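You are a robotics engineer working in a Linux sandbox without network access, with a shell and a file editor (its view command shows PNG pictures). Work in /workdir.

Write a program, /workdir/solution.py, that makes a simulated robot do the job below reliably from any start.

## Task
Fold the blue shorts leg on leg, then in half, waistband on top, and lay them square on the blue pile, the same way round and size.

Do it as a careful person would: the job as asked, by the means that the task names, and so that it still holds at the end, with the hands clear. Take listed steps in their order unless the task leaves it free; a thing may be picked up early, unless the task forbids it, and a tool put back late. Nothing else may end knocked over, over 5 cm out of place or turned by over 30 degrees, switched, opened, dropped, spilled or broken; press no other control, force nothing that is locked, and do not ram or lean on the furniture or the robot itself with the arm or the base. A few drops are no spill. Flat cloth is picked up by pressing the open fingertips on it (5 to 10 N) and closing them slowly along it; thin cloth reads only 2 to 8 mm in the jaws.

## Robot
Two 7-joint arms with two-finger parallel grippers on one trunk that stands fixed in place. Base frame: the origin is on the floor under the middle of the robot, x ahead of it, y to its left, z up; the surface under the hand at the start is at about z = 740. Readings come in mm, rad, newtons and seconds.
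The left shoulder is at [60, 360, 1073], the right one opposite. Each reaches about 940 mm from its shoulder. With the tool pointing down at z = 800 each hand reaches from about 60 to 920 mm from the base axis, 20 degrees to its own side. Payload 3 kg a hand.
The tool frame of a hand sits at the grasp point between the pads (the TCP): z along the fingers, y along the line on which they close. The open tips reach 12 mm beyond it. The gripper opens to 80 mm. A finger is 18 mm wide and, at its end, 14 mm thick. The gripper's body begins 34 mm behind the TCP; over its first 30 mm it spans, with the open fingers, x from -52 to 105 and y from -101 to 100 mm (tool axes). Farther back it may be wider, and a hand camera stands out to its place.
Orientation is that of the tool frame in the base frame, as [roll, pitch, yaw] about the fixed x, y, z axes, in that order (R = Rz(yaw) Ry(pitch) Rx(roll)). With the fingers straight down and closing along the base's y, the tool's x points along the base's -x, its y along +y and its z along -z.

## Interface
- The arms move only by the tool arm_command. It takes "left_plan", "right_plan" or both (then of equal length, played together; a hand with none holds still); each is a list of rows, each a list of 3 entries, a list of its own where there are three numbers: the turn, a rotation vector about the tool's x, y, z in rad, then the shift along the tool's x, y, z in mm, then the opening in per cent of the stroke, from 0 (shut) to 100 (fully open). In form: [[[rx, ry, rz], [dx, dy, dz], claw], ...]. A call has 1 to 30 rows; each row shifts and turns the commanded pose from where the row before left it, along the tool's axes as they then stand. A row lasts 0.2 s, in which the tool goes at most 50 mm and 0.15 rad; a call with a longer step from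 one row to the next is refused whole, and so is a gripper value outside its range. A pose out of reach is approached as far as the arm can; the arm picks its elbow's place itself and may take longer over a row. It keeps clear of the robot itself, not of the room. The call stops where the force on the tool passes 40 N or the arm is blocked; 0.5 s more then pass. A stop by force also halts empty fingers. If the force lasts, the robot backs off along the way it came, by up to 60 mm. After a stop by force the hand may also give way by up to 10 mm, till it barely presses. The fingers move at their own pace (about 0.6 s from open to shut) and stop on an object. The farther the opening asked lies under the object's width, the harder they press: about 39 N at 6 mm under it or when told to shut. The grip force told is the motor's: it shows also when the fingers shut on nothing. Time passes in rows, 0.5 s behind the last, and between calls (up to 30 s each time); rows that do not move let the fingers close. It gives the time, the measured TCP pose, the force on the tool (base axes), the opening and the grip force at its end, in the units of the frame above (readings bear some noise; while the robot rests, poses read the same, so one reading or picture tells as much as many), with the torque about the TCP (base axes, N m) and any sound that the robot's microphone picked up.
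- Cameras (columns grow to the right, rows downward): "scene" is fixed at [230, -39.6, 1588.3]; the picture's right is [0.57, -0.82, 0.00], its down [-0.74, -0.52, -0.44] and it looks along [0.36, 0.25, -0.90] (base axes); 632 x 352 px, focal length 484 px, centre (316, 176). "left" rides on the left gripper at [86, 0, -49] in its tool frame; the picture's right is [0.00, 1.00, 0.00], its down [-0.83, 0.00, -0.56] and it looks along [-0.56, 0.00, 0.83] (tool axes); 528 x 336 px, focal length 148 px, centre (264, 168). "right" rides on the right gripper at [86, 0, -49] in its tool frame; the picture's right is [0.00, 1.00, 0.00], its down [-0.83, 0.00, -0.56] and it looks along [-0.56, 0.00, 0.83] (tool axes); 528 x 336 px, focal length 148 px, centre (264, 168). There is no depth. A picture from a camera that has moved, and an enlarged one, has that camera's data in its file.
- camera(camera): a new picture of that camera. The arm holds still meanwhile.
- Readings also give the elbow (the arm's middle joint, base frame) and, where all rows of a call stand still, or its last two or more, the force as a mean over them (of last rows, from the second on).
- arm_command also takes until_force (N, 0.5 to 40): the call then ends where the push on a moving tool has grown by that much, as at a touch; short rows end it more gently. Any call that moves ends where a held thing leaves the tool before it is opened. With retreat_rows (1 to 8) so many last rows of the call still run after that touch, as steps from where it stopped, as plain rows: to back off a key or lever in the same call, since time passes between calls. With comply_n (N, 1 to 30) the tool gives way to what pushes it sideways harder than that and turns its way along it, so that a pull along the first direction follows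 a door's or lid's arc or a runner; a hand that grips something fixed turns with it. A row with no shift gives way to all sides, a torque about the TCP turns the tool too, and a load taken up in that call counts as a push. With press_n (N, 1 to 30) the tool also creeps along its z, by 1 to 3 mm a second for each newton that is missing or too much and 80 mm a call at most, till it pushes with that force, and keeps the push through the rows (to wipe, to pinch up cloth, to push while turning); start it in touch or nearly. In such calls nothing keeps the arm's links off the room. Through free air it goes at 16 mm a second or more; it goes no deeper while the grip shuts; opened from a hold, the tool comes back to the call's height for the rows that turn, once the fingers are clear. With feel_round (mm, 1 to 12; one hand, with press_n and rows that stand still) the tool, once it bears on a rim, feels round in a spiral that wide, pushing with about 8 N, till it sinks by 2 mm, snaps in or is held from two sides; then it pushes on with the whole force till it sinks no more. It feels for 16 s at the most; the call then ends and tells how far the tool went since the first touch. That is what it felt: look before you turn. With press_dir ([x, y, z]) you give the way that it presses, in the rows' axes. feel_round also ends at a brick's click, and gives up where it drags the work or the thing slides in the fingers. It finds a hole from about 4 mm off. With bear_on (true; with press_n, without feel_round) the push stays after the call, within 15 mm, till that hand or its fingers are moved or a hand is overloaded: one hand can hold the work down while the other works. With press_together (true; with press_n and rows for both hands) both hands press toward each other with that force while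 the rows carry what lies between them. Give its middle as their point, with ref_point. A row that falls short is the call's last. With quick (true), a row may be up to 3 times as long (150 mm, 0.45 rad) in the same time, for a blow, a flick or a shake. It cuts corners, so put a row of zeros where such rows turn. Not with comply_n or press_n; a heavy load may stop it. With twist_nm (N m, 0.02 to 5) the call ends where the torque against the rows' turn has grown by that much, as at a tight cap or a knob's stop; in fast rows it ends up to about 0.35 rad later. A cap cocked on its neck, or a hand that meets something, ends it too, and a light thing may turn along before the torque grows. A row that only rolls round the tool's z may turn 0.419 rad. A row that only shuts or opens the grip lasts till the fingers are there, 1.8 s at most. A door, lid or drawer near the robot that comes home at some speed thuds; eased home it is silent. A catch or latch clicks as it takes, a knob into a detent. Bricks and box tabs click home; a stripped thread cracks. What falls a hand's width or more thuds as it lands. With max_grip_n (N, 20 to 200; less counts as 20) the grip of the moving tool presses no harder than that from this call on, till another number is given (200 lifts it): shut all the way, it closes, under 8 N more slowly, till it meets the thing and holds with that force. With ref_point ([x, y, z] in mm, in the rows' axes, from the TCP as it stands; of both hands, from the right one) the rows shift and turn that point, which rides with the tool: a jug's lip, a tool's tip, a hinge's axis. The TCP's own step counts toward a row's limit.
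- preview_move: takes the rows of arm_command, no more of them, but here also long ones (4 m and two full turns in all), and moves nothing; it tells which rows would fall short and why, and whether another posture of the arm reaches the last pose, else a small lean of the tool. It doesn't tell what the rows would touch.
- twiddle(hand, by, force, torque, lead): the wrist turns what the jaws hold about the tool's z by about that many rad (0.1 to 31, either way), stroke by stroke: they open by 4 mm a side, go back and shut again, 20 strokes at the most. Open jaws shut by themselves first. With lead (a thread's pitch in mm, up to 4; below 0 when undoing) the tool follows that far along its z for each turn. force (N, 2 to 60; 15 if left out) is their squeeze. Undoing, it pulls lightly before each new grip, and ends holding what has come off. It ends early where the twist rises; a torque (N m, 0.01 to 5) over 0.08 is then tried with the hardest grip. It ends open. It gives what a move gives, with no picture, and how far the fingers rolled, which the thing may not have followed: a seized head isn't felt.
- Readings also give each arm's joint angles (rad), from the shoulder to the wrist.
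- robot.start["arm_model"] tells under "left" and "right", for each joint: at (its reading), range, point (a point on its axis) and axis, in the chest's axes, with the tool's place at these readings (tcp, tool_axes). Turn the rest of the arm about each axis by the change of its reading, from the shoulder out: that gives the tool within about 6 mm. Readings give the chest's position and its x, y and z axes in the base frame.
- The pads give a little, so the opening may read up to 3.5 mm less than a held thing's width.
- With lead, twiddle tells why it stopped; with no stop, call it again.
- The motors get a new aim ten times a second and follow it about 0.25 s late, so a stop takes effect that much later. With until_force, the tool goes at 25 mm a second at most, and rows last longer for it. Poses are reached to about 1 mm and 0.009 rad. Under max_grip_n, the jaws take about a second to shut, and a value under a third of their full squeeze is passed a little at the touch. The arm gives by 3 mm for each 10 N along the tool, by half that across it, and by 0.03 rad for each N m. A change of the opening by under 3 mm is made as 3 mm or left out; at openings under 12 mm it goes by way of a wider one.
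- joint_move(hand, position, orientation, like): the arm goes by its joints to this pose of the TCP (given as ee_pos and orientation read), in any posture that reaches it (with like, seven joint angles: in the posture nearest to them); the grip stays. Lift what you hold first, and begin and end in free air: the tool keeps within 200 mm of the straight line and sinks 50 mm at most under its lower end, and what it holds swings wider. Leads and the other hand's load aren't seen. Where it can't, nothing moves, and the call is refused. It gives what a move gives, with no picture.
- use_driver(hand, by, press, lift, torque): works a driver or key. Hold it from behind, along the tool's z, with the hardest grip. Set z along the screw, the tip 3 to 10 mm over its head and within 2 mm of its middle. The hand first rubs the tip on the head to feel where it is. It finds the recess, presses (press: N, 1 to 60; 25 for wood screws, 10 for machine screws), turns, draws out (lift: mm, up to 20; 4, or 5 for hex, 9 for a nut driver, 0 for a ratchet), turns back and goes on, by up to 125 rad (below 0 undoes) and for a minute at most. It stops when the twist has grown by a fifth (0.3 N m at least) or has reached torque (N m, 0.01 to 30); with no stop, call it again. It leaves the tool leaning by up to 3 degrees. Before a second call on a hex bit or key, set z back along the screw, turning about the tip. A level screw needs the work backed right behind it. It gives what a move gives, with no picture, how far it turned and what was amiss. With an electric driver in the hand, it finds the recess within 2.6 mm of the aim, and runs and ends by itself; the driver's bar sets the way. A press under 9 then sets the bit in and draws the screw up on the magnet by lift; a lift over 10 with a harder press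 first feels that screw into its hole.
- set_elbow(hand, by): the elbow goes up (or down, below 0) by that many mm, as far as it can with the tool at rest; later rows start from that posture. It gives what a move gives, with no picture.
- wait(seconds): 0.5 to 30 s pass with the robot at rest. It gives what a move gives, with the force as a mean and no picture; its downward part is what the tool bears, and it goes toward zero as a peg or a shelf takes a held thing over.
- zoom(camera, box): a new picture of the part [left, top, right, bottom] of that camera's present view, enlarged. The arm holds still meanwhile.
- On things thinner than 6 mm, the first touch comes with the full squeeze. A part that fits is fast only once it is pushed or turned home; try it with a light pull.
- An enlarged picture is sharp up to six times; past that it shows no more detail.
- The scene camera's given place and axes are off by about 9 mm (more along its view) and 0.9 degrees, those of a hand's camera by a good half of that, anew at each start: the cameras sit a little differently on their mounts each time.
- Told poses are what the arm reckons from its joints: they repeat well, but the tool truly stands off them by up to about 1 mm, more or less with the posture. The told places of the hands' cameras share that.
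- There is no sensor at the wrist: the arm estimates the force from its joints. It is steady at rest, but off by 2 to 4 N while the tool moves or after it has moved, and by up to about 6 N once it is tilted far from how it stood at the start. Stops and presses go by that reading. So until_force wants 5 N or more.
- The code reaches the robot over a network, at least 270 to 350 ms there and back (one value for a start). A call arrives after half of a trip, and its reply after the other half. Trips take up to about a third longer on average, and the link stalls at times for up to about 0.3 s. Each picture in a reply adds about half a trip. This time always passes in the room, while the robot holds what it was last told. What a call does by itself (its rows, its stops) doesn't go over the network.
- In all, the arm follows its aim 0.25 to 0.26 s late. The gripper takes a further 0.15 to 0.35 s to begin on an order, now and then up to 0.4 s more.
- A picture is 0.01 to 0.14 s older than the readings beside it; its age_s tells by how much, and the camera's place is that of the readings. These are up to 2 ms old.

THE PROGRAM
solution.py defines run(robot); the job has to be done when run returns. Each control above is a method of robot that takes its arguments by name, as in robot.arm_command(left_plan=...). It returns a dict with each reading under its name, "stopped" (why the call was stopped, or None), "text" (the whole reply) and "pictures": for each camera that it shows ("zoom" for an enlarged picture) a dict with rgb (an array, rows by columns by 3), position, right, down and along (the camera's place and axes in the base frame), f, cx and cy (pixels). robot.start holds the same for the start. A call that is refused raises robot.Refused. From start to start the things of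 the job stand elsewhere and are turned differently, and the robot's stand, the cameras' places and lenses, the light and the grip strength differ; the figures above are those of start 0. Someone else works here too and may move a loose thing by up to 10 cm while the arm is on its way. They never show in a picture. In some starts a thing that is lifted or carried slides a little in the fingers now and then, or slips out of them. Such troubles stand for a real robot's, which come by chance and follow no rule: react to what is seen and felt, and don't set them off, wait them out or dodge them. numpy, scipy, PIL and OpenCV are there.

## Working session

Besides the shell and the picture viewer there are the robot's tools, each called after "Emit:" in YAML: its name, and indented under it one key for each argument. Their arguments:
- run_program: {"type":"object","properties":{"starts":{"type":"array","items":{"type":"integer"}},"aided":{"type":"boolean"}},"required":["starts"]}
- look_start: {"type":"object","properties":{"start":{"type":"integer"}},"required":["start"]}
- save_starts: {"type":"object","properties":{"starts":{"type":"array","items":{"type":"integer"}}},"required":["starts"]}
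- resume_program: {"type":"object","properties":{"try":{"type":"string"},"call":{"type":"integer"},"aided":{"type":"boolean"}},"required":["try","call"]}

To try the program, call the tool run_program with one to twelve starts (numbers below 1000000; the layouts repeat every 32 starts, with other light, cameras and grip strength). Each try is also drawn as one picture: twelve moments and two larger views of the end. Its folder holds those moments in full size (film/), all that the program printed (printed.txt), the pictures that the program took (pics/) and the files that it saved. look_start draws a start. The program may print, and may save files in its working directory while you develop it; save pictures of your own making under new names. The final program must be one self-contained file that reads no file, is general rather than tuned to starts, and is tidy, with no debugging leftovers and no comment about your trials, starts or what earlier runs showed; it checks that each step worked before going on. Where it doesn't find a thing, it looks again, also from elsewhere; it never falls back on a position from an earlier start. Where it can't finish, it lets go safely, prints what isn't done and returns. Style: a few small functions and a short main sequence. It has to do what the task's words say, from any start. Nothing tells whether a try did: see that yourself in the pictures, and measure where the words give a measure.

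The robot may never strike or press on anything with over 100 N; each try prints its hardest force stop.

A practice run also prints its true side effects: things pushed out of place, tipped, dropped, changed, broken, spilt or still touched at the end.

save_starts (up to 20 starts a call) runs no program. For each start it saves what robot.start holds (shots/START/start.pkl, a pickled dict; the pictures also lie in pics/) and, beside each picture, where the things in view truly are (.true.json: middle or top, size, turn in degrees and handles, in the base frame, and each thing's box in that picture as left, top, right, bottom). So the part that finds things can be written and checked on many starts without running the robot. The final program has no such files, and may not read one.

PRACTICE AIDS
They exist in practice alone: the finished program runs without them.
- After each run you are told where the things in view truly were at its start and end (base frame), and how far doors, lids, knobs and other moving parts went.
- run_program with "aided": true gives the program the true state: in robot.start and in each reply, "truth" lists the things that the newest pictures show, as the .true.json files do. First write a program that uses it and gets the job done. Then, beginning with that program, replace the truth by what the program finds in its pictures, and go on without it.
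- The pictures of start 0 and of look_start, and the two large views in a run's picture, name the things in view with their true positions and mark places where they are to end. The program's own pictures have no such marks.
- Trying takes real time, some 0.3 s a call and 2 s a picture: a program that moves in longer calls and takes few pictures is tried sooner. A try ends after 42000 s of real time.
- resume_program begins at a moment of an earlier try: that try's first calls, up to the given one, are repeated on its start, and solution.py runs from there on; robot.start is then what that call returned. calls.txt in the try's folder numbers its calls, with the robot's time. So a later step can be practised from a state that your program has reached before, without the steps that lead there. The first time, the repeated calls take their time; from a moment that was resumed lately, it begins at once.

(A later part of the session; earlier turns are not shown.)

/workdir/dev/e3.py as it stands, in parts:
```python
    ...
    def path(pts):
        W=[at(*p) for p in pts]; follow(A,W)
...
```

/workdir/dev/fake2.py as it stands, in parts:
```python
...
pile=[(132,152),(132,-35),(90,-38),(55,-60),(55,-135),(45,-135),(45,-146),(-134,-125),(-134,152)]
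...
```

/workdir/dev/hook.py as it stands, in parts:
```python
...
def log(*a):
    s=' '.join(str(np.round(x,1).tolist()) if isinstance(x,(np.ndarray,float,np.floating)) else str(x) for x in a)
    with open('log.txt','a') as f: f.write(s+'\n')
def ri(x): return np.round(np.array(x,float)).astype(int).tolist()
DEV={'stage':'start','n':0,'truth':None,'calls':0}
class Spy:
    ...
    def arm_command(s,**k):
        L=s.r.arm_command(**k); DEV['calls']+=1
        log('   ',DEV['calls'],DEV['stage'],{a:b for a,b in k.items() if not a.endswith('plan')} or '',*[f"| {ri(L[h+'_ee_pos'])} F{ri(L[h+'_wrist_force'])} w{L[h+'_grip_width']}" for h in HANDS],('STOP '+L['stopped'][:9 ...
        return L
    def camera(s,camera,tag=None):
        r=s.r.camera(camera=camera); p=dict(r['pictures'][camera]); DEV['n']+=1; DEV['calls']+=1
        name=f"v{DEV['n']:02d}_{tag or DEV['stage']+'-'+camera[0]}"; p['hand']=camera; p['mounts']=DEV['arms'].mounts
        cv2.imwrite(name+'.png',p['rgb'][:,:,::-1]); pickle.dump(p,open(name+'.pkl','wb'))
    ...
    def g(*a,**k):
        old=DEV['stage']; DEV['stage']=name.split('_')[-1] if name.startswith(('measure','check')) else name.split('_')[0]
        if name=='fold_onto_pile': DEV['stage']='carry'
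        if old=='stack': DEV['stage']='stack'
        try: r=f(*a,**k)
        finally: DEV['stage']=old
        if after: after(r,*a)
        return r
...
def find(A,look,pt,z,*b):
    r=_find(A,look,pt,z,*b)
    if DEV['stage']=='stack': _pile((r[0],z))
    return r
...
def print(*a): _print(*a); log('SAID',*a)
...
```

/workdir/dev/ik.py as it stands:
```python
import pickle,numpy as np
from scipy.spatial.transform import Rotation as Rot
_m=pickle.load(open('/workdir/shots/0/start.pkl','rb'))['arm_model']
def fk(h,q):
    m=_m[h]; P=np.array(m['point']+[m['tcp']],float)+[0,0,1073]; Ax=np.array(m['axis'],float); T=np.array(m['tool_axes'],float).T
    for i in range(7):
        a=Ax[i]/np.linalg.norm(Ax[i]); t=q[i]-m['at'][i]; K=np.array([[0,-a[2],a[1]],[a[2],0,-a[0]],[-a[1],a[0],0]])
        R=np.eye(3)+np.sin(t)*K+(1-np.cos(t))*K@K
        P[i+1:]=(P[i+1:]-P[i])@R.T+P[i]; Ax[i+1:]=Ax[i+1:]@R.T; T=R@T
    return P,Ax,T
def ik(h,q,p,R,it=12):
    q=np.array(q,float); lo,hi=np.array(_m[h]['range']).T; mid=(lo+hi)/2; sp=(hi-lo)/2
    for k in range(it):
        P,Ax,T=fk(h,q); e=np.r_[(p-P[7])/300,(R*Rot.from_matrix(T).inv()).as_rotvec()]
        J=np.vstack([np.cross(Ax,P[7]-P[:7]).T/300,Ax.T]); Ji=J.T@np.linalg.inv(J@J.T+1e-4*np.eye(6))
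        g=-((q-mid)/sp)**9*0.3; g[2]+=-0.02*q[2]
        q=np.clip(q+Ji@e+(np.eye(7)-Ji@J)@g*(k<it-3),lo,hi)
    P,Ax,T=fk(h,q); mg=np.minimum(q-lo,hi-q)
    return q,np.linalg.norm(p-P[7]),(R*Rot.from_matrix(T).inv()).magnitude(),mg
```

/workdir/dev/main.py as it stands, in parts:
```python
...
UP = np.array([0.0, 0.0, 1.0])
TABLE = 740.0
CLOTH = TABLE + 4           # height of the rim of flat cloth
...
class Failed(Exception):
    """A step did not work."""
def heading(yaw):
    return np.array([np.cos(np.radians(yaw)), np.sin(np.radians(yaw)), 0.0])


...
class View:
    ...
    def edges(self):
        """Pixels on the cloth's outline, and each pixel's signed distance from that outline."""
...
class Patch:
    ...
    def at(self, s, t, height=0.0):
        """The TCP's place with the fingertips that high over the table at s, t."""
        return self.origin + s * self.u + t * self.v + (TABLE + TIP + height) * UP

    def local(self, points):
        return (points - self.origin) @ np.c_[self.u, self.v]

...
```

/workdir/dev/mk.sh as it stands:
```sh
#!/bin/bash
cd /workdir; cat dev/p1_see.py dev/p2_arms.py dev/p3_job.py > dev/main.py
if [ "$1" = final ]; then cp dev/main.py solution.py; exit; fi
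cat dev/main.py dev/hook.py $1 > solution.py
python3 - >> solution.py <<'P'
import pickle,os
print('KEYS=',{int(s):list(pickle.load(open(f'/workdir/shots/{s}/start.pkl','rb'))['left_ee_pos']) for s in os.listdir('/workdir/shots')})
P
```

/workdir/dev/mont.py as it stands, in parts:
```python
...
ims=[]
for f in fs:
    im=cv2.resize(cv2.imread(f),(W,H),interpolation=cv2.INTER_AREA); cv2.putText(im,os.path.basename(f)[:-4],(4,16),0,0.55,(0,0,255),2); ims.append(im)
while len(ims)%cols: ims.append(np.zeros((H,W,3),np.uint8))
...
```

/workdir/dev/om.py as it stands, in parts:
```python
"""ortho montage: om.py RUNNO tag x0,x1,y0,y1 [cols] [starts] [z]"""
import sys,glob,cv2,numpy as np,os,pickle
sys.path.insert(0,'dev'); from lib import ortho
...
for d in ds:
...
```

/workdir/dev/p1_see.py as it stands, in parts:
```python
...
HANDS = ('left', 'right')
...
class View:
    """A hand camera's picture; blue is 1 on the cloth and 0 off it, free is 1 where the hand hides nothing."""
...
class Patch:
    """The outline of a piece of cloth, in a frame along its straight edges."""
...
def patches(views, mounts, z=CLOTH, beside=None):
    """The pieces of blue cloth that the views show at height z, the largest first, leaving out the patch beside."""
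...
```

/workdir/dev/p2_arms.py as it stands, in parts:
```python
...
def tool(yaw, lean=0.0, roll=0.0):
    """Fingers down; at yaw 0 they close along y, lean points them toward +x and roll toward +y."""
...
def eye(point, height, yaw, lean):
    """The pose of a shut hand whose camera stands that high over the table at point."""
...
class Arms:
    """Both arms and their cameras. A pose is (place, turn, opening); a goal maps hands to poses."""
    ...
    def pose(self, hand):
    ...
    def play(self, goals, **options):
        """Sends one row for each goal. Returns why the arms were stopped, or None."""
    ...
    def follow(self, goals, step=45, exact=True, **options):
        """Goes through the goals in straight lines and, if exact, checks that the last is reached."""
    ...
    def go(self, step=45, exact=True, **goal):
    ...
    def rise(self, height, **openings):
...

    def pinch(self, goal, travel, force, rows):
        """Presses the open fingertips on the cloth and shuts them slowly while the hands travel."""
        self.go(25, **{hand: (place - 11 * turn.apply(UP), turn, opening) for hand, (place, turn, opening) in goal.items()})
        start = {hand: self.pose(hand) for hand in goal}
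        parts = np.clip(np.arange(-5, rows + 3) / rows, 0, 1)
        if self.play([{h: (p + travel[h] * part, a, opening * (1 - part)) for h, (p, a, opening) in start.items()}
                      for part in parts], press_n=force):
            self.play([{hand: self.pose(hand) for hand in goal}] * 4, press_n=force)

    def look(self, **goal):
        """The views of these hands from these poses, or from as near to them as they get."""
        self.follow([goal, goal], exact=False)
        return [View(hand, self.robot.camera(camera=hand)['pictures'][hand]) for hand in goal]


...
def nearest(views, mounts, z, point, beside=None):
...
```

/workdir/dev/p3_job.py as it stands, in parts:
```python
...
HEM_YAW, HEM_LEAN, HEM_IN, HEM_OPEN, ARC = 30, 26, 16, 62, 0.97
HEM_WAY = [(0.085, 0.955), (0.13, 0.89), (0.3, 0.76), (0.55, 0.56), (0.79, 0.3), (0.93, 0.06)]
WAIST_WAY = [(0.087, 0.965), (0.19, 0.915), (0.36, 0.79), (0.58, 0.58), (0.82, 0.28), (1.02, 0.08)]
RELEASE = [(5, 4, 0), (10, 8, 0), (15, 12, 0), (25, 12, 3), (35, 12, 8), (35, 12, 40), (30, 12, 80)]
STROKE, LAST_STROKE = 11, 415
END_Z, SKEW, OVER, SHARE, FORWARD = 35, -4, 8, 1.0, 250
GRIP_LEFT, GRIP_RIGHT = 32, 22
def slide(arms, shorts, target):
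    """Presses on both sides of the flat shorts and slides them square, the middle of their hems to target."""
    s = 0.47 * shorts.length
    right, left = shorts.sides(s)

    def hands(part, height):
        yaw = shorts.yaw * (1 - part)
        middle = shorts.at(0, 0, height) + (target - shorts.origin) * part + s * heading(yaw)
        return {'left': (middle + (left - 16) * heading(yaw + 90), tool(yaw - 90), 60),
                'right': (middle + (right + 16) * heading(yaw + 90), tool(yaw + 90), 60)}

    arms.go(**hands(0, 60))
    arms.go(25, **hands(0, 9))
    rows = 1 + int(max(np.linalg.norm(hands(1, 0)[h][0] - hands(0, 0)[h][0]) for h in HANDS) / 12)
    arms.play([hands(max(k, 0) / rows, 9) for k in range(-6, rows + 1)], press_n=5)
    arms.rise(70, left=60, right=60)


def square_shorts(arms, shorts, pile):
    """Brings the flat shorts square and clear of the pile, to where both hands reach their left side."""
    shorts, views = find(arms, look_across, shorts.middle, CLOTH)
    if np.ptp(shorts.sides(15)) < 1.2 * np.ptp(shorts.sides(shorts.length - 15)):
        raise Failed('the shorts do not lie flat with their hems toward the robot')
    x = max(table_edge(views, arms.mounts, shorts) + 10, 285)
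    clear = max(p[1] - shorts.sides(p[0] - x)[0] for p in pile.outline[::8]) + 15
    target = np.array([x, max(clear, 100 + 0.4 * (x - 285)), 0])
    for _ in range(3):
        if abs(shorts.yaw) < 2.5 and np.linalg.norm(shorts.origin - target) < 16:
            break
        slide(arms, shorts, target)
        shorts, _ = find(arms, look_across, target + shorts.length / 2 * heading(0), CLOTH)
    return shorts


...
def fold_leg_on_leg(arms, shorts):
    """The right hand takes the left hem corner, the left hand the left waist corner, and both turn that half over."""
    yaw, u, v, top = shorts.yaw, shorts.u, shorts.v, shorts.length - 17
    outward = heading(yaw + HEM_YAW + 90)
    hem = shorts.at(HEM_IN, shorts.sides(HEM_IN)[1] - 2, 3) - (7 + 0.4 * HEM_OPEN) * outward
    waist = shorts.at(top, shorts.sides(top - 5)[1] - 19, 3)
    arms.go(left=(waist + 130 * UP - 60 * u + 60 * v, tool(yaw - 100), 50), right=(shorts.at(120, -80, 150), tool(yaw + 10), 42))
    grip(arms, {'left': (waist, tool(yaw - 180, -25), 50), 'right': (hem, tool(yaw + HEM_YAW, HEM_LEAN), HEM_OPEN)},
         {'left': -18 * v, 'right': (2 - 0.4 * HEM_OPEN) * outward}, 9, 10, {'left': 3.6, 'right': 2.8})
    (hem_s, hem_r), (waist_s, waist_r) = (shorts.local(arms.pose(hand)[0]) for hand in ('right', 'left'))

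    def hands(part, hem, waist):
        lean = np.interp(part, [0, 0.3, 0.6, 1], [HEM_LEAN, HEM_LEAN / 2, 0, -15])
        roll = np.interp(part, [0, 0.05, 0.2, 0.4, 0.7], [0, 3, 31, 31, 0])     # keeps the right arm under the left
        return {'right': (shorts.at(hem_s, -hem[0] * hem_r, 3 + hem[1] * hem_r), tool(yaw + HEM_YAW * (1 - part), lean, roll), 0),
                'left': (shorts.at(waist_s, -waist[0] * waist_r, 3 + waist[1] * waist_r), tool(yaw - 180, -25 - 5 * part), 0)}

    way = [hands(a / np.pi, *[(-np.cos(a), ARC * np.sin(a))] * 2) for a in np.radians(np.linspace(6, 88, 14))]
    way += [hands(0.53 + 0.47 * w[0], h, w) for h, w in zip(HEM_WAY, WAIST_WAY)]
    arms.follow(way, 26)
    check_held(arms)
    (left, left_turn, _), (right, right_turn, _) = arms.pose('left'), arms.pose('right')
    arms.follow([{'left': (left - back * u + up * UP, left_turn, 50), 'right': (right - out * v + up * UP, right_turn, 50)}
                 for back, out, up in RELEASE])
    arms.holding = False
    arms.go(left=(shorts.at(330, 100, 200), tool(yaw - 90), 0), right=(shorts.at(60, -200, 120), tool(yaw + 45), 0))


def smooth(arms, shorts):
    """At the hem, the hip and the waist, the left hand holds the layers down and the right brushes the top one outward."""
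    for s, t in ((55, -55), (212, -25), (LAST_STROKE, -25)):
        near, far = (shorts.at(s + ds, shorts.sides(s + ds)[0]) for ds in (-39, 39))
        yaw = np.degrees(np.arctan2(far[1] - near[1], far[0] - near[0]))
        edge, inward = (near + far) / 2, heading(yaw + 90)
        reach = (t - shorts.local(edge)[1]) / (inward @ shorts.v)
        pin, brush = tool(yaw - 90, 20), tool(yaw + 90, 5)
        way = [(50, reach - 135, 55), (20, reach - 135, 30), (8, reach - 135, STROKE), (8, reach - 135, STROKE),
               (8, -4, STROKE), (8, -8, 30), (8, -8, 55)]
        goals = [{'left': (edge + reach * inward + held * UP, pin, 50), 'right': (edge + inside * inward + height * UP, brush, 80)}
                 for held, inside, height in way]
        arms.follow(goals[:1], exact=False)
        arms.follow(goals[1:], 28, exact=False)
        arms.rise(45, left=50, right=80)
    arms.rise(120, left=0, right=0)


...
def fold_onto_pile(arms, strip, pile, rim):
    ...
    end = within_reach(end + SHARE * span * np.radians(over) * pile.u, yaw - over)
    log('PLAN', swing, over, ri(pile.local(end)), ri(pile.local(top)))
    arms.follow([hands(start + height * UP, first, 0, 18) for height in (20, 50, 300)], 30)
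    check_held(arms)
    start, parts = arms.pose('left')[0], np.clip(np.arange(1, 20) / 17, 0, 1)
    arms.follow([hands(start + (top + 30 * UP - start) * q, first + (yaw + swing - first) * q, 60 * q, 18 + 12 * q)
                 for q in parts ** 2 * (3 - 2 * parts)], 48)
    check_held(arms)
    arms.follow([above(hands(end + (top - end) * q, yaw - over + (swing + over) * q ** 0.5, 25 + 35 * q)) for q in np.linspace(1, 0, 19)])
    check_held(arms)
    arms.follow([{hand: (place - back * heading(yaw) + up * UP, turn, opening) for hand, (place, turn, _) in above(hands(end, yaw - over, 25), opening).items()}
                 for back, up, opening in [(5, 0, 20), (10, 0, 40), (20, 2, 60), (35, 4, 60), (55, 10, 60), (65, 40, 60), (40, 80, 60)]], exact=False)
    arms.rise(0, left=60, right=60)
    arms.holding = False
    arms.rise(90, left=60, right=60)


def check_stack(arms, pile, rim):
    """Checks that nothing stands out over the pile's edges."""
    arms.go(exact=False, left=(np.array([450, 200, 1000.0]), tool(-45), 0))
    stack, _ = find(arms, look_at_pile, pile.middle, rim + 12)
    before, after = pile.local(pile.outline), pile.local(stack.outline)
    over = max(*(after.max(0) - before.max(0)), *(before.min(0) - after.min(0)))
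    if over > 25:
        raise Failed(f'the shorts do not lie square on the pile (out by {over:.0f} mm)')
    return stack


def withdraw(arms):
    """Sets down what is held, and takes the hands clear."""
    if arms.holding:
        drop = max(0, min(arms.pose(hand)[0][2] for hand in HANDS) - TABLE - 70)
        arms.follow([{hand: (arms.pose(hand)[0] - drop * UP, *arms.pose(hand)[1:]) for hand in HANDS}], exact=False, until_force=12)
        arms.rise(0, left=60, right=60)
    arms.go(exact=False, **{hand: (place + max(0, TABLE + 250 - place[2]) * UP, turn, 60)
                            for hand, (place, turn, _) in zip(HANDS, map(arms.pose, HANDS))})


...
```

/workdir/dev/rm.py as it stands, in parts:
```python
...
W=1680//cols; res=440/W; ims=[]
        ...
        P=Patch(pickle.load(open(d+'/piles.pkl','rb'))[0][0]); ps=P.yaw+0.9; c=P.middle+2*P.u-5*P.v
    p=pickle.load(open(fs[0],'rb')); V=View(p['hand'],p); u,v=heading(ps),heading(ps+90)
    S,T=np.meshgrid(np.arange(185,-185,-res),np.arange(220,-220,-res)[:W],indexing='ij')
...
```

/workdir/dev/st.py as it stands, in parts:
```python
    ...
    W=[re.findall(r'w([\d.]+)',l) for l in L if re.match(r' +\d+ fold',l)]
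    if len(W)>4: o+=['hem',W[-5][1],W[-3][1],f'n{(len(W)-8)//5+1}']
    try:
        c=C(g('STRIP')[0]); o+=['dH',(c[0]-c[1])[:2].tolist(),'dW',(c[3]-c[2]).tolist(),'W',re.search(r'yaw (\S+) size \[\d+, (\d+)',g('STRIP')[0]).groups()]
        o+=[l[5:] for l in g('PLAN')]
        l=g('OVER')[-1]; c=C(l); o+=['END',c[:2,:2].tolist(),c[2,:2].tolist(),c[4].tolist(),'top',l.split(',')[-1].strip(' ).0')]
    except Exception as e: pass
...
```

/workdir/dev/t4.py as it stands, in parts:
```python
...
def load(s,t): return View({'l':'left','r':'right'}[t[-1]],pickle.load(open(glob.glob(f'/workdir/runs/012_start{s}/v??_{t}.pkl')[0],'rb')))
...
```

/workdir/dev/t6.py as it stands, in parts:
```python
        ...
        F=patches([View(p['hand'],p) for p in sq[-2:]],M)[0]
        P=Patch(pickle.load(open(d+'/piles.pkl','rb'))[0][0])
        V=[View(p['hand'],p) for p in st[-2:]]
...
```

View /workdir/dev/a.png

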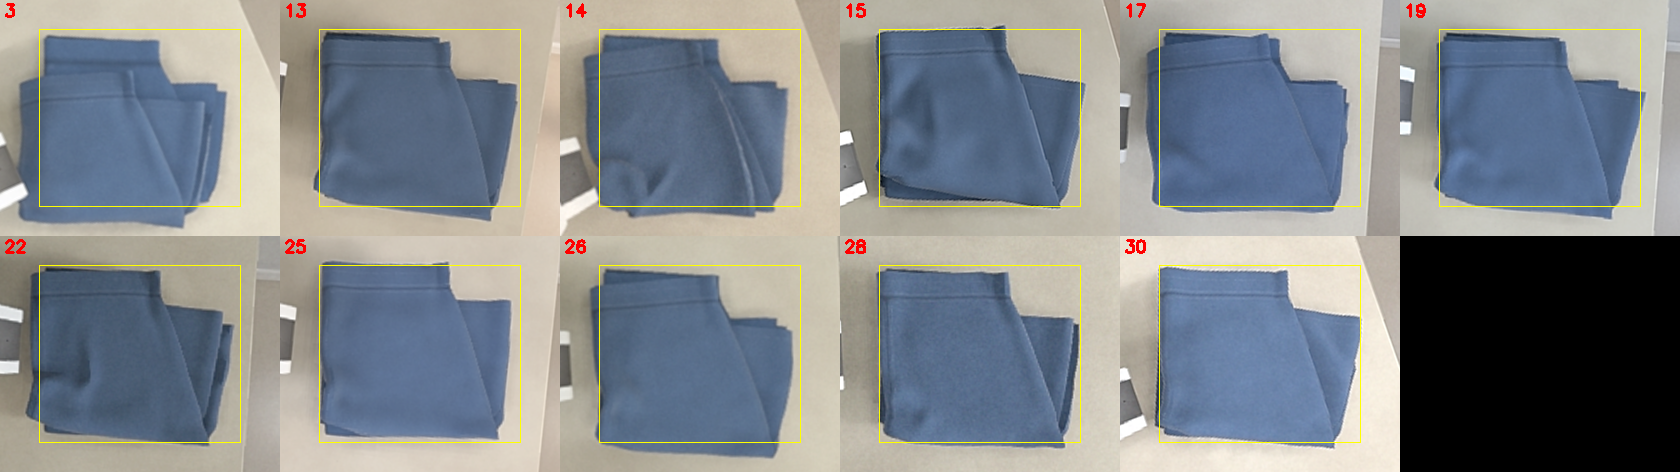

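```bash
cd /workdir; grep -vE '^ +[0-9]+ fold' runs/017_start21/log.txt | cut -c1-130 | sed -e 's/ F\[[^]]*\] w[0-9.]*//g; s/, /,/g' | sed -n '3,40p' | tr '\n' ';'; python3 dev/vm.py 017 square-l,strip-l,strip-r 6 21,14; cp dev/a.png dev/b.png; ls runs/017_start21/film
```

```text
    1 survey  | [573,300,1075] | [572,-250,1075] ;    4 survey  | [596,576,986] | [572,23,1011] ;    7 survey  | [572,276,980] | [551,-311,1051] ;    10 survey  | [571,333,1082] | [573,4,1082] ;SURVEY o[337,181] yaw -3.0 size [469,623] o[413,-365] yaw -15.5 size [289,312] [-1,-3,3] [-6,1,-3];    13 square  | [572,334,1082] | [572,4,1081] ;    16 square  | [569,427,812] | [546,-102,812] ;    17 square  | [572,426,761] | [545,-102,761] ;    18 square {'press_n': 5} | [507,364,755] | [506,-166,754] ;    19 square  | [506,364,822] | [506,-166,822] ;    20 square  | [520,264,1082] | [522,-64,1082] ;    23 square  | [519,381,812] | [534,-122,813] ;    24 square  | [517,380,762] | [532,-122,761] ;    25 square {'press_n': 5} | [508,346,755] | [508,-157,755] ;    26 square  | [507,346,823] | [508,-157,823] ;    27 square  | [523,264,1082] | [522,-63,1082] ;SQUARE o[288,110] yaw 0.5 size [472,595] ([[-3,305,743],[-12,-301,742],[474,-205,745],[475,189,749],[476,-6,742]],;PINCH {'left': 4.6,'right': 3.6};FOLDED 948.9 ([[-3,305,743],[-12,-301,742],[474,-205,745],[475,189,749],[476,-6,742]],757.0);    38 smooth  | [346,56,801] | [346,-80,807] ;    39 smooth  | [346,56,761] | [346,-194,806] ;    40 smooth  | [346,56,806] | [346,-193,852] ;    41 smooth  | [443,86,801] | [473,-45,807] ;    42 smooth  | [443,88,761] | [504,-179,807] ;    43 smooth  | [444,88,805] | [505,-180,852] ;    44 smooth  | [574,88,803] | [647,-59,814] ;    45 smooth  | [582,88,796] | [657,-52,803] ;    46 smooth  | [580,88,818] | [658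,-53,848] ;    47 smooth  | [578,88,837] | [657,-52,888] ;    48 pile  | [578,88,837] | [553,-286,1051] ;    50 pile  | [578,88,837] | [546,-291,910] ;PILE o[417,-371] yaw -15.25 size [268,302] rim 761.8 ([2,-6],-15.0,[546.0,-412.0,764.0]);    52 strip  | [576,90,841] | [542,-276,939] ;STRIP o[300,-53] yaw -1.25 size [487,327] ([[19,-307,758],[-7,-305,742],[476,-209,745],[473,-178,768],[484,-13,748;    55 carry  | [569,87,838] | [536,-242,911] ;SAID Not done: a move ended 133 mm short (out of reach);    56 start  | [567,88,855] | [536,-242,930] ;END 1173.1 104.8;00_0s.png
01_12s.png
02_17s.png
03_29s.png
04_36s.png
05_48s.png
06_57s.png
07_71s.png
08_77s.png
09_90s.png
10_96s.png
11_105s.png
```

View /workdir/runs/017_start21/film.png

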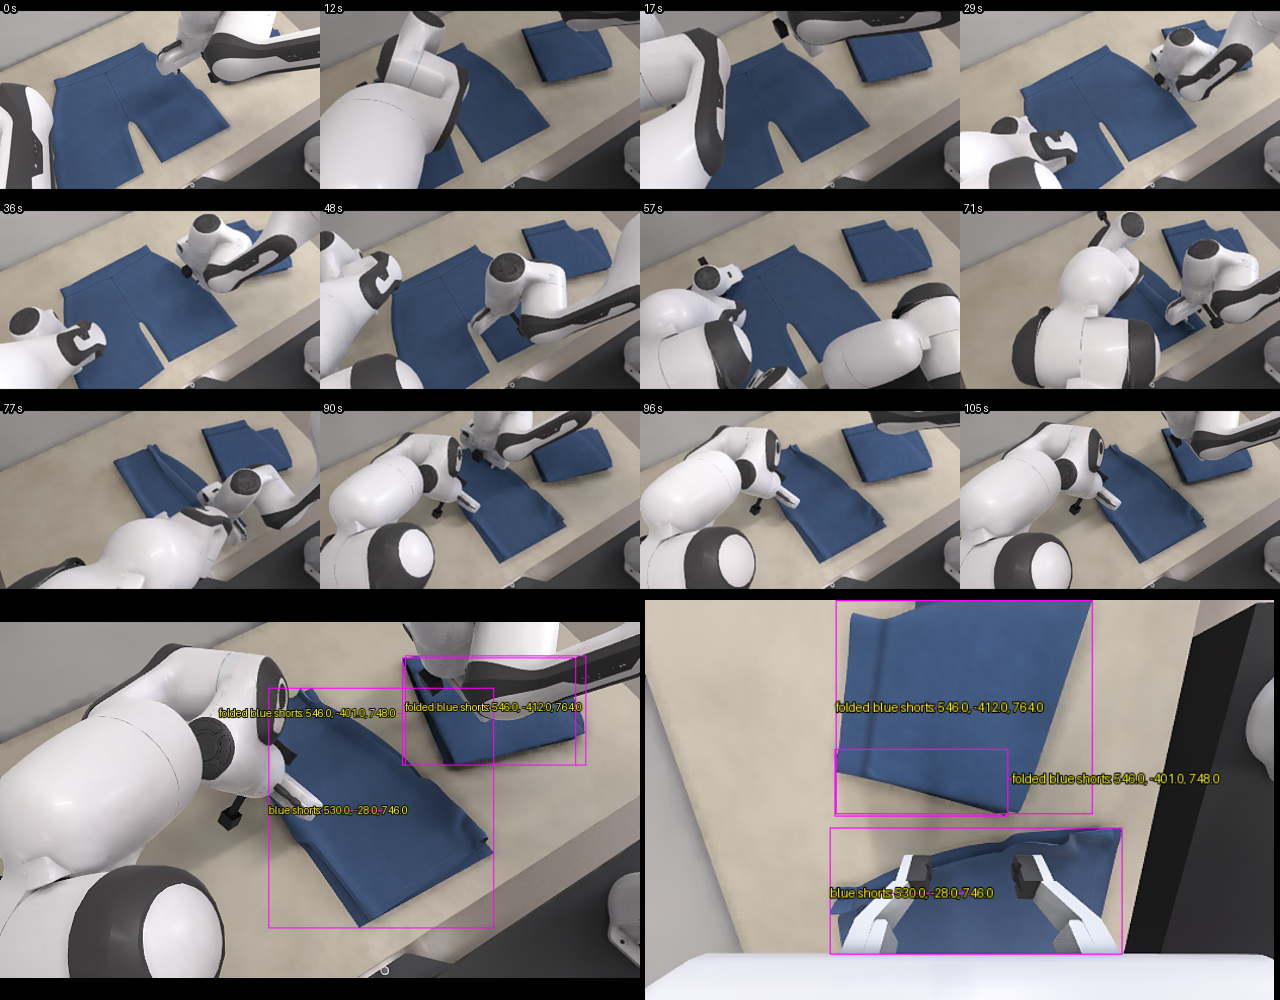

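View /workdir/dev/b.png

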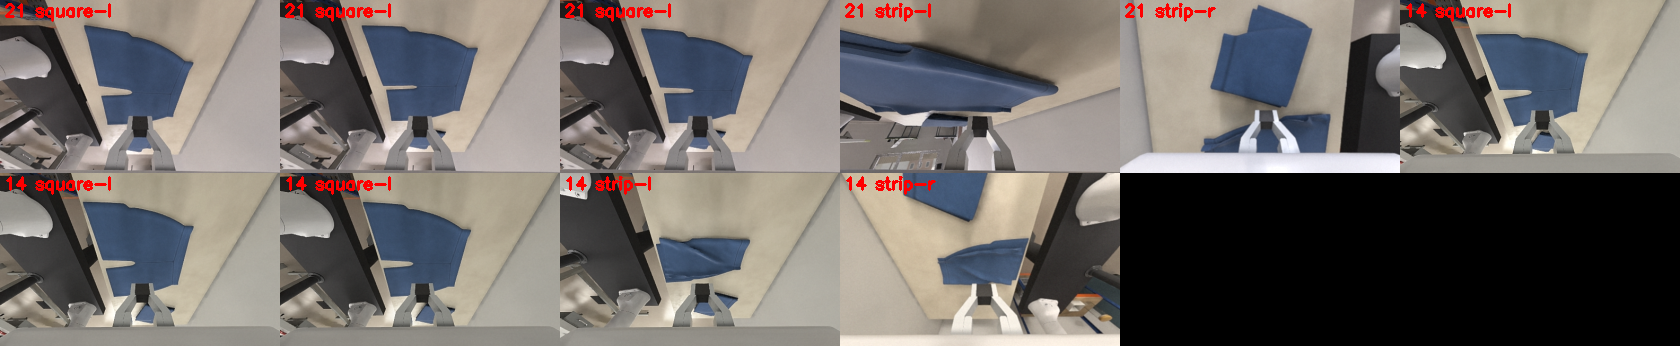

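```bash
cd /workdir; python3 - <<'E'
p=open('dev/hook.py').read()
p=p.replace("""('STOP '+L['stopped'][:90]) if L['stopped'] else '')
""","""('STOP '+L['stopped'][:90]) if L['stopped'] else '')
        with open('joints.txt','a') as f: f.write(f"{DEV['calls']} {DEV['stage']} "+' '.join(str(np.round(L[h+'_joint angles'],2).tolist())+str(ri(L[h+'_elbow'])) for h in HANDS)+' '+L['text'][:L['text'].find('clock')][:300].replace('\\n',' ')+'\\n')
""")
open('dev/hook.py','w').write(p)
E
cat > dev/mkres.py <<'E'
"""mkres.py TRY -> prints code with FLAT, MOUNTS, PILE of that try"""
import sys,glob,pickle,os
exec(open('dev/p1_see.py').read())
d='runs/'+sys.argv[1]; sq=[pickle.load(open(f,'rb')) for f in sorted(glob.glob(f'{d}/v[0-9][0-9]_square-?.pkl'))]; M=sq[0]['mounts']
F=patches([View(p['hand'],p) for p in sq[-2:]],M)[0]
print('FLAT=Patch(np.array(%s))'%F.outline.tolist()); print('MOUNTS={h:np.array(m) for h,m in %s.items()}'%{h:m.tolist() for h,m in M.items()})
if os.path.exists(d+'/piles.pkl'):
    o,z=pickle.load(open(d+'/piles.pkl','rb'))[0]; print('PILE=Patch(np.array(%s)); RIM=%f'%(np.round(o,1).tolist(),z))
E
python3 dev/mkres.py 017_start21 > dev/r3.py; cat >> dev/r3.py <<'E'
def _run(robot):
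    A=Arms(robot); A.mounts=MOUNTS; A.opening=dict.fromkeys(HANDS,0.0); DEV['flat']=FLAT
    print(robot.start['left_joint angles'],robot.start['right_joint angles'],[j['range'] for j in robot.start['arm_model']['left']['joints']] if 'joints' in robot.start.get('arm_model',{}).get('left',{}) else '')
    smooth(A,FLAT)
    p,t,_=eye(FLAT.middle+[0,100,0],400,-90,-6)
    try:
        r=robot.joint_move(hand='left',position=p.tolist(),orientation=t.as_euler('xyz').tolist(),like=[0.037,-0.218,0.072,2.344,0.019,1.018,0.098]); print(r['text'][:900])
    except robot.Refused as e: print('refused',e)
E
dev/mk.sh dev/r3.py; python3 -c "
import pickle; s=pickle.load(open('shots/21/start.pkl','rb')); m=s['arm_model']['left']; print(str(m)[:900]); print(s['left_joint angles'],s['right_joint angles'])"
```

```text
{'at': [-0.09512, -0.32201, -0.04346, 2.41972, -0.01501, 1.04423, -0.12898], 'range': [[-2.86234, 2.86234], [-1.72788, 1.72788], [-2.86234, 2.86234], [0.10472, 3.03687], [-2.86234, 2.86234], [-0.57596, 3.12414], [-3.64774, 2.07694]], 'point': [[60.0, 360.0, 0.0], [60.0, 360.0, 0.0], [-39.6, 350.5, 299.8], [37.9, 361.5, 325.8], [408.1, 410.6, 204.0], [408.1, 410.6, 204.0], [495.3, 421.8, 97.0]], 'axis': [[0.0, 0.0, -1.0], [-0.095, 0.9955, 0.0], [0.3151, 0.0301, -0.9486], [-0.136, 0.9906, -0.0138], [-0.8572, -0.1107, 0.503], [-0.1285, 0.9917, -0.0007], [0.0003, 0.0008, 1.0]], 'slides': [False, False, False, False, False, False, False], 'tcp': [495.3, 421.8, -3.0], 'tool_axes': [[-1.0, 0.0002, 0.0003], [0.0002, 1.0, -0.0008], [-0.0003, -0.0008, -1.0]]}
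[-0.096, -0.323, -0.044, 2.419, -0.016, 1.044, -0.129] [0.482, -0.017, 0.157, 2.194, 0.007, 0.962, 0.639]
```

Emit:
resume_program:
  try: "017_start21"
  call: 37
  aided: true

```text
start 21: the program ran to its end; ended at 100 s after 11 calls; force stops 0; side effects: none; picture: runs/018_start21/film.png
truly, at the start (base frame, mm): blue shorts middle [570.0, 161.0, 743.0], its own corners (two of the hem, then the upper outer ends) [[350.0, 491.0, 746.0], [316.0, -143.0, 746.0], [800.0, -50.0, 747.0], [821.0, 343.0, 751.0]], the middle of its top edge [812.0, 148.0, 742.0], 100% lying open; folded blue shorts middle [546.0, -412.0, 764.0], turned -105.0 degrees
truly, at the end (base frame, mm): blue shorts middle [530.0, -28.0, 746.0], its own corners (two of the hem, then the upper outer ends) [[311.0, -197.0, 760.0], [283.0, -194.0, 742.0], [766.0, -94.0, 745.0], [763.0, -63.0, 768.0]], the middle of its top edge [772.0, 102.0, 747.0], 51% lying open; folded blue shorts middle [546.0, -401.0, 748.0], turned -107.0 degrees; folded blue shorts middle [546.0, -412.0, 764.0], turned -105.0 degrees
[0.223, 0.227, 0.038, 2.1, -0.016, 0.813, -1.29] [-0.995, 0.241, 1.648, 2.719, -0.517, 0.496, 0.326] 
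clock: 99.6
left_ee_pos: [524.4, 131.8, 1081.3]
left_orientation: [-3.136, -0.103, 1.571]
left_wrist_force: [-0.5, 0.2, 0.6]
left_ft_torque: [-0.06, -0.13, 0.24]
left_grip_width: 0.0
left_grip_force: 19.0
left_joint angles: [1.065, -0.08, -0.565, 2.112, -0.143, 1.155, -1.007]
left_elbow: [120.1, 343.1, 1394.0]
right_ee_pos: [658.1, -51.6, 889.0]
right_orientation: [-3.141, 0.089, -1.199]
right_wrist_force: [0.3, -0.4, 0.8]
right_ft_torque: [-0.12, 0.04, 0.04]
right_grip_width: 0.0
right_grip_force: 15.0
right_joint angles: [-0.297, 0.846, 0.916, 1.686, -0.682, 0.97, -1.098]
right_elbow: [337.2, -376.0, 1245.1]
chest position: [0.0, 0.1, 1072.8]
chest axes: [[1.0, 0.0, 0.0], [0.0, 1.0, 0.0], [0.0, 0.0, 1.0]]
```

```bash
cd /workdir; cat runs/018_start21/joints.txt | cut -c1-330; python3 -c "
import pickle; s=pickle.load(open('shots/21/start.pkl','rb')); print(s['arm_model']['right']['range'])"; grep -n "def " dev/ik.py
```

```text
1 smooth [0.19, 0.35, 0.72, 2.61, 1.37, -0.0, -2.09][212, 276, 1349] [-0.42, 0.43, 0.96, 2.66, -1.0, 0.33, -0.12][247, -370, 1340] 
2 smooth [0.17, 0.57, 0.71, 2.4, 1.93, -0.12, -2.76][270, 269, 1306] [-0.79, 0.26, 1.02, 2.88, -0.88, 0.17, -0.48][196, -397, 1368] 
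3 smooth [-0.21, 0.68, 1.12, 2.42, 1.91, -0.36, -2.82][296, 334, 1297] [-1.51, 0.35, 1.77, 2.92, -0.78, 0.36, -0.57][146, -448, 1375] 
4 smooth [-0.31, 0.82, 1.06, 2.19, 2.0, -0.46, -2.96][327, 370, 1260] [-0.3, 0.65, 0.86, 2.28, -0.83, 0.55, -0.61][302, -371, 1292] 
5 smooth [-0.16, 0.79, 0.88, 2.21, 1.88, -0.34, -2.81][328, 339, 1258] [-0.65, 0.57, 0.89, 2.41, -0.8, 0.48, -0.89][270, -438, 1310] 
6 smooth [-0.32, 0.81, 1.07, 2.2, 1.97, -0.47, -2.92][325, 371, 1263] [-0.8, 0.48, 1.07, 2.44, -0.65, 0.55, -0.99][238, -438, 1335] 
7 smooth [-0.08, 0.93, 0.7, 1.58, 2.62, -0.57, -3.64][354, 330, 1212] [-0.26, 0.92, 0.82, 1.73, -0.75, 0.84, -1.06][352, -375, 1218] 
8 smooth [-0.07, 0.96, 0.7, 1.55, 2.61, -0.58, -3.63][358, 328, 1204] [-0.22, 0.97, 0.8, 1.66, -0.76, 0.85, -1.07][359, -366, 1204] 
9 smooth [-0.09, 0.9, 0.72, 1.59, 2.62, -0.58, -3.61][351, 333, 1220] [-0.26, 0.89, 0.85, 1.69, -0.7, 0.91, -1.09][347, -371, 1229] 
10 smooth [-0.09, 0.84, 0.7, 1.62, 2.69, -0.57, -3.65][341, 332, 1237] [-0.3, 0.85, 0.92, 1.68, -0.68, 0.97, -1.1][337, -376, 1245] 
[[-2.86234, 2.86234], [-1.72788, 1.72788], [-2.86234, 2.86234], [0.10472, 3.03687], [-2.86234, 2.86234], [-0.57596, 3.12414], [-3.64774, 2.07694]]
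4:def fk(h,q):
11:def ik(h,q,p,R,it=12):
```

```bash
cd /workdir; for d in runs/01[4567]_start*; do grep -E 'square .*press' $d/log.txt | sed -E "s/.*\} \| (\[[^]]*\]) F(\[[^]]*\]) w[0-9.]* \| (\[[^]]*\]) F(\[[^]]*\]).*/\2\4/; s/, /,/g" | tr '\n' ' ' > /tmp/f; w=$(grep SQUARE $d/log.txt | sed -E 's/.*size \[([0-9]+), ([0-9]+).*/\1x\2/'); [ "${w#*x}" -lt 620 -o $(wc -w < /tmp/f) -gt 1 ] && echo "${d#runs/} $w $(cat /tmp/f)"; done; grep -E 'square|SQUARE|fold' runs/017_start14/log.txt | cut -c1-120 | sed -e 's/, /,/g'; python3 dev/om.py 017 strip-r 260,860,-260,200 8 14,21,3,13,17,22,25,26
```

```text
015_start21 474x601 [0,4,4][0,1,5] [1,3,6][0,1,1] [1,4,2][0,0,4] 
016_start0 469x618 [0,-1,4][0,-1,3] [1,0,4][1,0,3] 
016_start14 465x620 [1,2,4][2,0,5] [2,-1,3][2,0,4] 
016_start30 474x626 [-1,2,4][0,3,4] [-1,3,5][3,1,3] 
017_start14 466x616 [1,1,4][2,0,5] [2,-1,3][1,0,5] 
017_start21 472x595 [1,2,4][1,0,4] [2,3,3][1,2,4] 
    13 square  | [570,288,1081] F[2,-1,-3] w0.0 | [571,-42,1081] F[-1,1,1] w0.0 
    16 square  | [527,383,813] F[1,-2,-1] w47.8 | [582,-144,813] F[0,0,2] w48.4 
    17 square  | [529,382,761] F[1,-2,-2] w47.8 | [582,-147,761] F[0,-1,3] w48.4 
    18 square {'press_n': 5} | [513,367,755] F[1,1,4] w47.7 | [512,-165,755] F[2,0,5] w48.2 
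    19 square  | [512,366,822] F[0,-1,-4] w47.8 | [512,-166,823] F[0,0,1] w48.4 
    20 square  | [526,266,1081] F[0,0,-2] w0.0 | [527,-63,1082] F[0,0,1] w0.0 
    23 square  | [517,369,813] F[1,0,-2] w47.8 | [539,-157,812] F[0,0,2] w47.5 
    24 square  | [519,368,761] F[-1,-2,0] w47.8 | [540,-155,762] F[1,0,1] w47.5 
    25 square {'press_n': 5} | [510,363,755] F[2,-1,3] w47.8 | [510,-163,755] F[1,0,5] w47.5 
    26 square  | [509,363,821] F[2,-1,-3] w47.8 | [509,-163,822] F[1,0,1] w47.5 
    27 square  | [524,266,1081] F[0,-1,-2] w0.0 | [524,-63,1082] F[0,-1,2] w0.0 
SQUARE o[294,102] yaw 0.0 size [466,616] ([[-4,311,744],[-5,-312,743],[469,-200,745],[469,195,749],[469,-
    30 fold  | [682,340,885] F[2,0,-2] w40.0 | [413,22,902] F[0,0,2] w34.1 
    31 fold  | [743,278,826] F[1,1,-3] w40.0 | [328,378,825] F[0,0,1] w50.1 
    32 fold  | [738,280,765] F[1,0,-4] w40.0 | [321,376,766] F[-1,0,2] w50.1 
    33 fold {'press_n': 9} | [746,263,758] F[1,2,7] w5.5 | [337,362,758] F[-1,2,10] w8.5 
    34 fold  | [746,69,894] F[0,1,-3] w5.5 | [339,66,982] F[1,0,1] w7.5 
    35 fold  | [745,-61,769] F[-1,1,-3] w5.6 | [338,-139,771] F[0,0,2] w7.5 
    36 fold  | [716,-60,848] F[0,-1,-4] w39.6 | [339,-151,851] F[0,1,1] w40.6 
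    37 fold  | [625,203,953] F[0,-2,-2] w0.0 | [353,-98,872] F[0,0,1] w0.0 
SAID Not done: the shorts do not lie square on the pile (out by 27 mm)
```

View /workdir/dev/a.png

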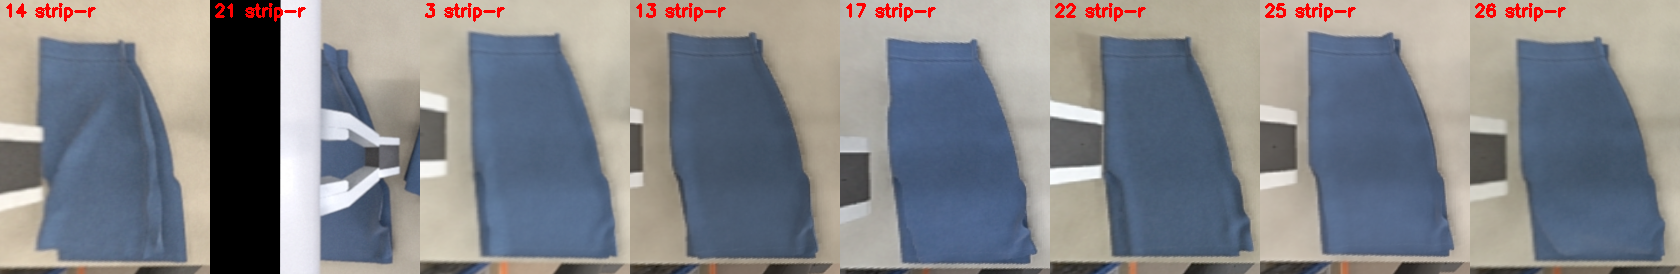

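```bash
cd /workdir; python3 - <<'E'
p=open('dev/p2_arms.py').read()
p=p.replace('''    def pinch(self''','''    def unwind(self):
        """Brings an arm whose wrist has bent over backward into its first posture again."""
        start = self.robot.start
        for hand in HANDS:
            if self.state[hand + '_joint angles'][5] < 0.05:
                self.rise(100, **self.opening)
                self.state = self.robot.joint_move(hand=hand, position=start[hand + '_ee_pos'], like=start[hand + '_joint angles'],
                                                   orientation=start[hand + '_orientation'])

    def pinch(self''')
p=p.replace('''as they get."""
        self.follow([goal, goal]''','''as they get."""
        if not self.holding:
            self.unwind()
        self.follow([goal, goal]''')
open('dev/p2_arms.py','w').write(p)

p=open('dev/p3_job.py').read()
p=p.replace("slides them square, the middle of their hems to target.","slides them square and taut, the middle of their hems to target.")
p=p.replace('''        return {'left': (middle + (left - 16) * heading(yaw + 90), tool(yaw - 90), 60),
                'right': (middle + (right + 16) * heading(yaw + 90), tool(yaw + 90), 60)}''','''        inset = 28 - 9 * part
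        return {'left': (middle + (left - inset) * heading(yaw + 90), tool(yaw - 90), 60),
                'right': (middle + (right + inset) * heading(yaw + 90), tool(yaw + 90), 60)}''')
p=p.replace('''pile.outline[::8]) + 15
    target = np.array([x, max(clear, 100 + 0.4 * (x - 285)), 0])
    for _ in range(3):
        if abs(shorts.yaw) < 2.5 and np.linalg.norm(shorts.origin - target) < 16:''','''pile.outline[::8]) + 28
    target, width = np.array([x, max(min(clear, 148), 100 + 0.4 * (x - 285)), 0]), shorts.width
    for _ in range(3):
        if abs(shorts.yaw) < 2.5 and np.linalg.norm(shorts.origin - target) < 16 and shorts.width > width - 14:''')
a=p.index("    (left, left_turn, _), (right, right_turn, _) = arms.pose"); b=p.index("def smooth")
p=p[:a]+'''    arms.follow([{'left': (arms.pose('left')[0] - back * u + up * UP, arms.pose('left')[1], 50)}
                 for back, up in [(5, 0), (10, 0), (15, 0), (25, 3), (35, 8), (35, 40), (30, 80)]])
    align_leg(arms, shorts)
    arms.follow([{'right': (arms.pose('right')[0] - out * v + up * UP, arms.pose('right')[1], 50)}
                 for out, up in [(4, 0), (8, 0), (12, 0), (12, 3), (12, 8), (12, 40), (12, 80)]])
    arms.holding = False
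    arms.go(right=(shorts.at(60, -200, 120), tool(yaw + 45), 0))


def align_leg(arms, shorts):
    """Draws the top leg on, with the right hand, by as much as its inner edge still shows beside the lower leg's."""
    def inner_edge(outline, limit):
        s, t = shorts.local(outline).T
        return np.max((t - 0.15 * s)[(s > 25) & (s < 90) & (t < limit)], initial=-100)

    arms.go(left=(shorts.at(330, 100, 200), tool(shorts.yaw - 90), 0))
    for _ in range(2):
        seen = nearest(arms.look(left=eye(shorts.at(90, 130), 330, -90, -20)), arms.mounts, CLOTH + 3, shorts.at(200, -100))
        lag = inner_edge(seen.outline, 100) - inner_edge(shorts.outline, 0) if seen else 0
        log('LAG', lag)
        if lag < 6:
            return
        arms.go(15, right=(arms.pose('right')[0] - min(lag + 3, 50) * shorts.v, *arms.pose('right')[1:]))


'''+p[b:]
p=p.replace("RELEASE = [(5, 4, 0), (10, 8, 0), (15, 12, 0), (25, 12, 3), (35, 12, 8), (35, 12, 40), (30, 12, 80)]\n","")
p=p.replace("(0.79, 0.3), (0.93, 0.06)]","(0.78, 0.3), (0.91, 0.06)]")
p=p.replace("for s, t in ((55, -55), (212, -25), (LAST_STROKE, -25)):","for s, t, gap, lean in ((55, -55, 148, 12), (212, -25, 135, 20), (LAST_STROKE, -25, 135, 20)):")
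p=p.replace("tool(yaw - 90, 20), tool(yaw + 90, 5)","tool(yaw - 90, lean), tool(yaw + 90, 5)").replace("reach - 135","reach - gap")
p=p.replace("        arms.rise(45, left=50, right=80)\n","        arms.rise(45, left=50, right=80)\n        arms.unwind()\n")
p=p.replace("= 35, -4, 8, 1.0, 250","= 35, -4, 6, 0.5, 250\nEXPO = 0.5").replace("q ** 0.5, 25","q ** EXPO, 25")
a=p.index("def check_stack"); b=p.index("def withdraw")
p=p[:a]+'''def tug_waistband(arms, pile, rim, s, t):
    """Presses on the waistband, whose left end lies at s, t, and slides that end to the pile's corner."""
    shift = (pile.length + 3 - s) * pile.u + (pile.width / 2 - 3 - t) * pile.v
    place, turn = pile.at(s - 14, min(t - 40, pile.width / 2 - 20), rim - TABLE + 22), tool(pile.yaw + 20, 15)
    arms.go(right=(place + 70 * UP, turn, 0))
    arms.go(25, right=(place, turn, 0))
    arms.play([{'right': (place + shift * max(k, 0) / 10, turn, 0)} for k in range(-9, 11)], press_n=TUG)
    arms.rise(80, right=0)


def check_stack(arms, pile, rim):
    """Brings an overhanging waistband onto the pile, and checks that nothing stands out over the pile's edges."""
    arms.go(exact=False, left=(np.array([450, 200, 1000.0]), tool(-45), 0))
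    for last in (False, False, True):
        stack, _ = find(arms, look_at_pile, pile.middle, rim + 8)
        before, after = pile.local(pile.outline), pile.local(stack.outline)
        s, t = after[after[:, 1] > pile.width / 2 + 10].T
        if last or s.max(initial=0) < 180:
            break
        log('TUG', s.max(), t[s > s.max() - 25].max())
        tug_waistband(arms, pile, rim, s.max(), t[s > s.max() - 25].max())
    over = max(*(after.max(0) - before.max(0)), *(before.min(0) - after.min(0)))
    if over > 25:
        raise Failed(f'the shorts do not lie square on the pile (out by {over:.0f} mm)')


'''+p[b:]
p=p.replace("EXPO = 0.5","EXPO, TUG = 0.5, 5")
open('dev/p3_job.py','w').write(p)
p=open('dev/st.py').read()
p=p.replace("    if len(W)>4: o+=['hem',W[-5][1],W[-3][1],f'n{(len(W)-8)//5+1}']\n","    i=max(i for i,l in enumerate([l for l in L if re.match(r' +\\d+ fold',l)]) if 'press_n' in l); o+=['hem',W[i][1],W[i+2][1] if len(W)>i+2 else '',f'n{(i-3)//4+1}','lag',*[l[4:] for l in g('LAG')]]\n")
p=p.replace("        l=g('OVER')[-1]; c=C(l); o+=","        o+=g('TUG')\n        for l in g('OVER'): c=C(l); o+=")
open('dev/st.py','w').write(p)
p=open('dev/rm.py').read()
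p=p.replace("    p=pickle.load(open(fs[0],'rb')); V=","    for f in fs:\n     p=pickle.load(open(f,'rb')); V=")
L=p.split('\n'); i=[k for k,l in enumerate(L) if l.startswith("     p=pickle")][0]
for k in range(i+1,i+6): L[k]=' '+L[k]
open('dev/rm.py','w').write('\n'.join(L))
E
grep -n "joint" dev/fake2.py | head -5
cat > dev/v19.py <<'E'
IDS=[3,35,67,14,46,17,22,26,21,6,30,16]
def variant(s):
    k=IDS.index(s)
    return dict(FORWARD=[250,275,250,250,275,275,250,275,275,265,250,265][k],EXPO=[.5,.5,.85,.85,.5,.5,.85,.85,.5,.5,.85,.5][k])
E
dev/mk.sh dev/v19.py; for s in 3 16; do IK=1 python3 dev/fake2.py $s 2>&1 | tail -4; grep -E 'PLAN|LAG|TUG|ERROR|VARI' /tmp/fk/log.txt | cut -c1-110 | tail -20; done; python3 dev/rm.py 017 6
```

```text
17:    def __init__(s): s.s=dict(st); s.s['stopped']=None; s.s['text']=''; s.n=0; s.q={h:st[h+'_joint angles'] for h in('left','right')}; s.seen=set(); s.H=H; s.th=th; s.state=0
30:                    if (e>3 or mg.min()<0.02) and (s.n,h) not in s.seen: s.seen.add((s.n,h)); print(stage,s.n,h,'ik',round(e),'joint',mg.argmin()+1,p.round(),s.q[h].round(2))
The shorts are folded and lie on the pile.
calls 46 clock 129.1
VARIANT {'FORWARD': 250, 'EXPO': 0.5}
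LAG -65.2
PLAN 64 6 [32, 124] [147, 340]
The shorts are folded and lie on the pile.
calls 46 clock 127.8
VARIANT {'FORWARD': 265, 'EXPO': 0.5}
LAG -64.9
PLAN 0 0.0 [42, 113] [307, 108]
```

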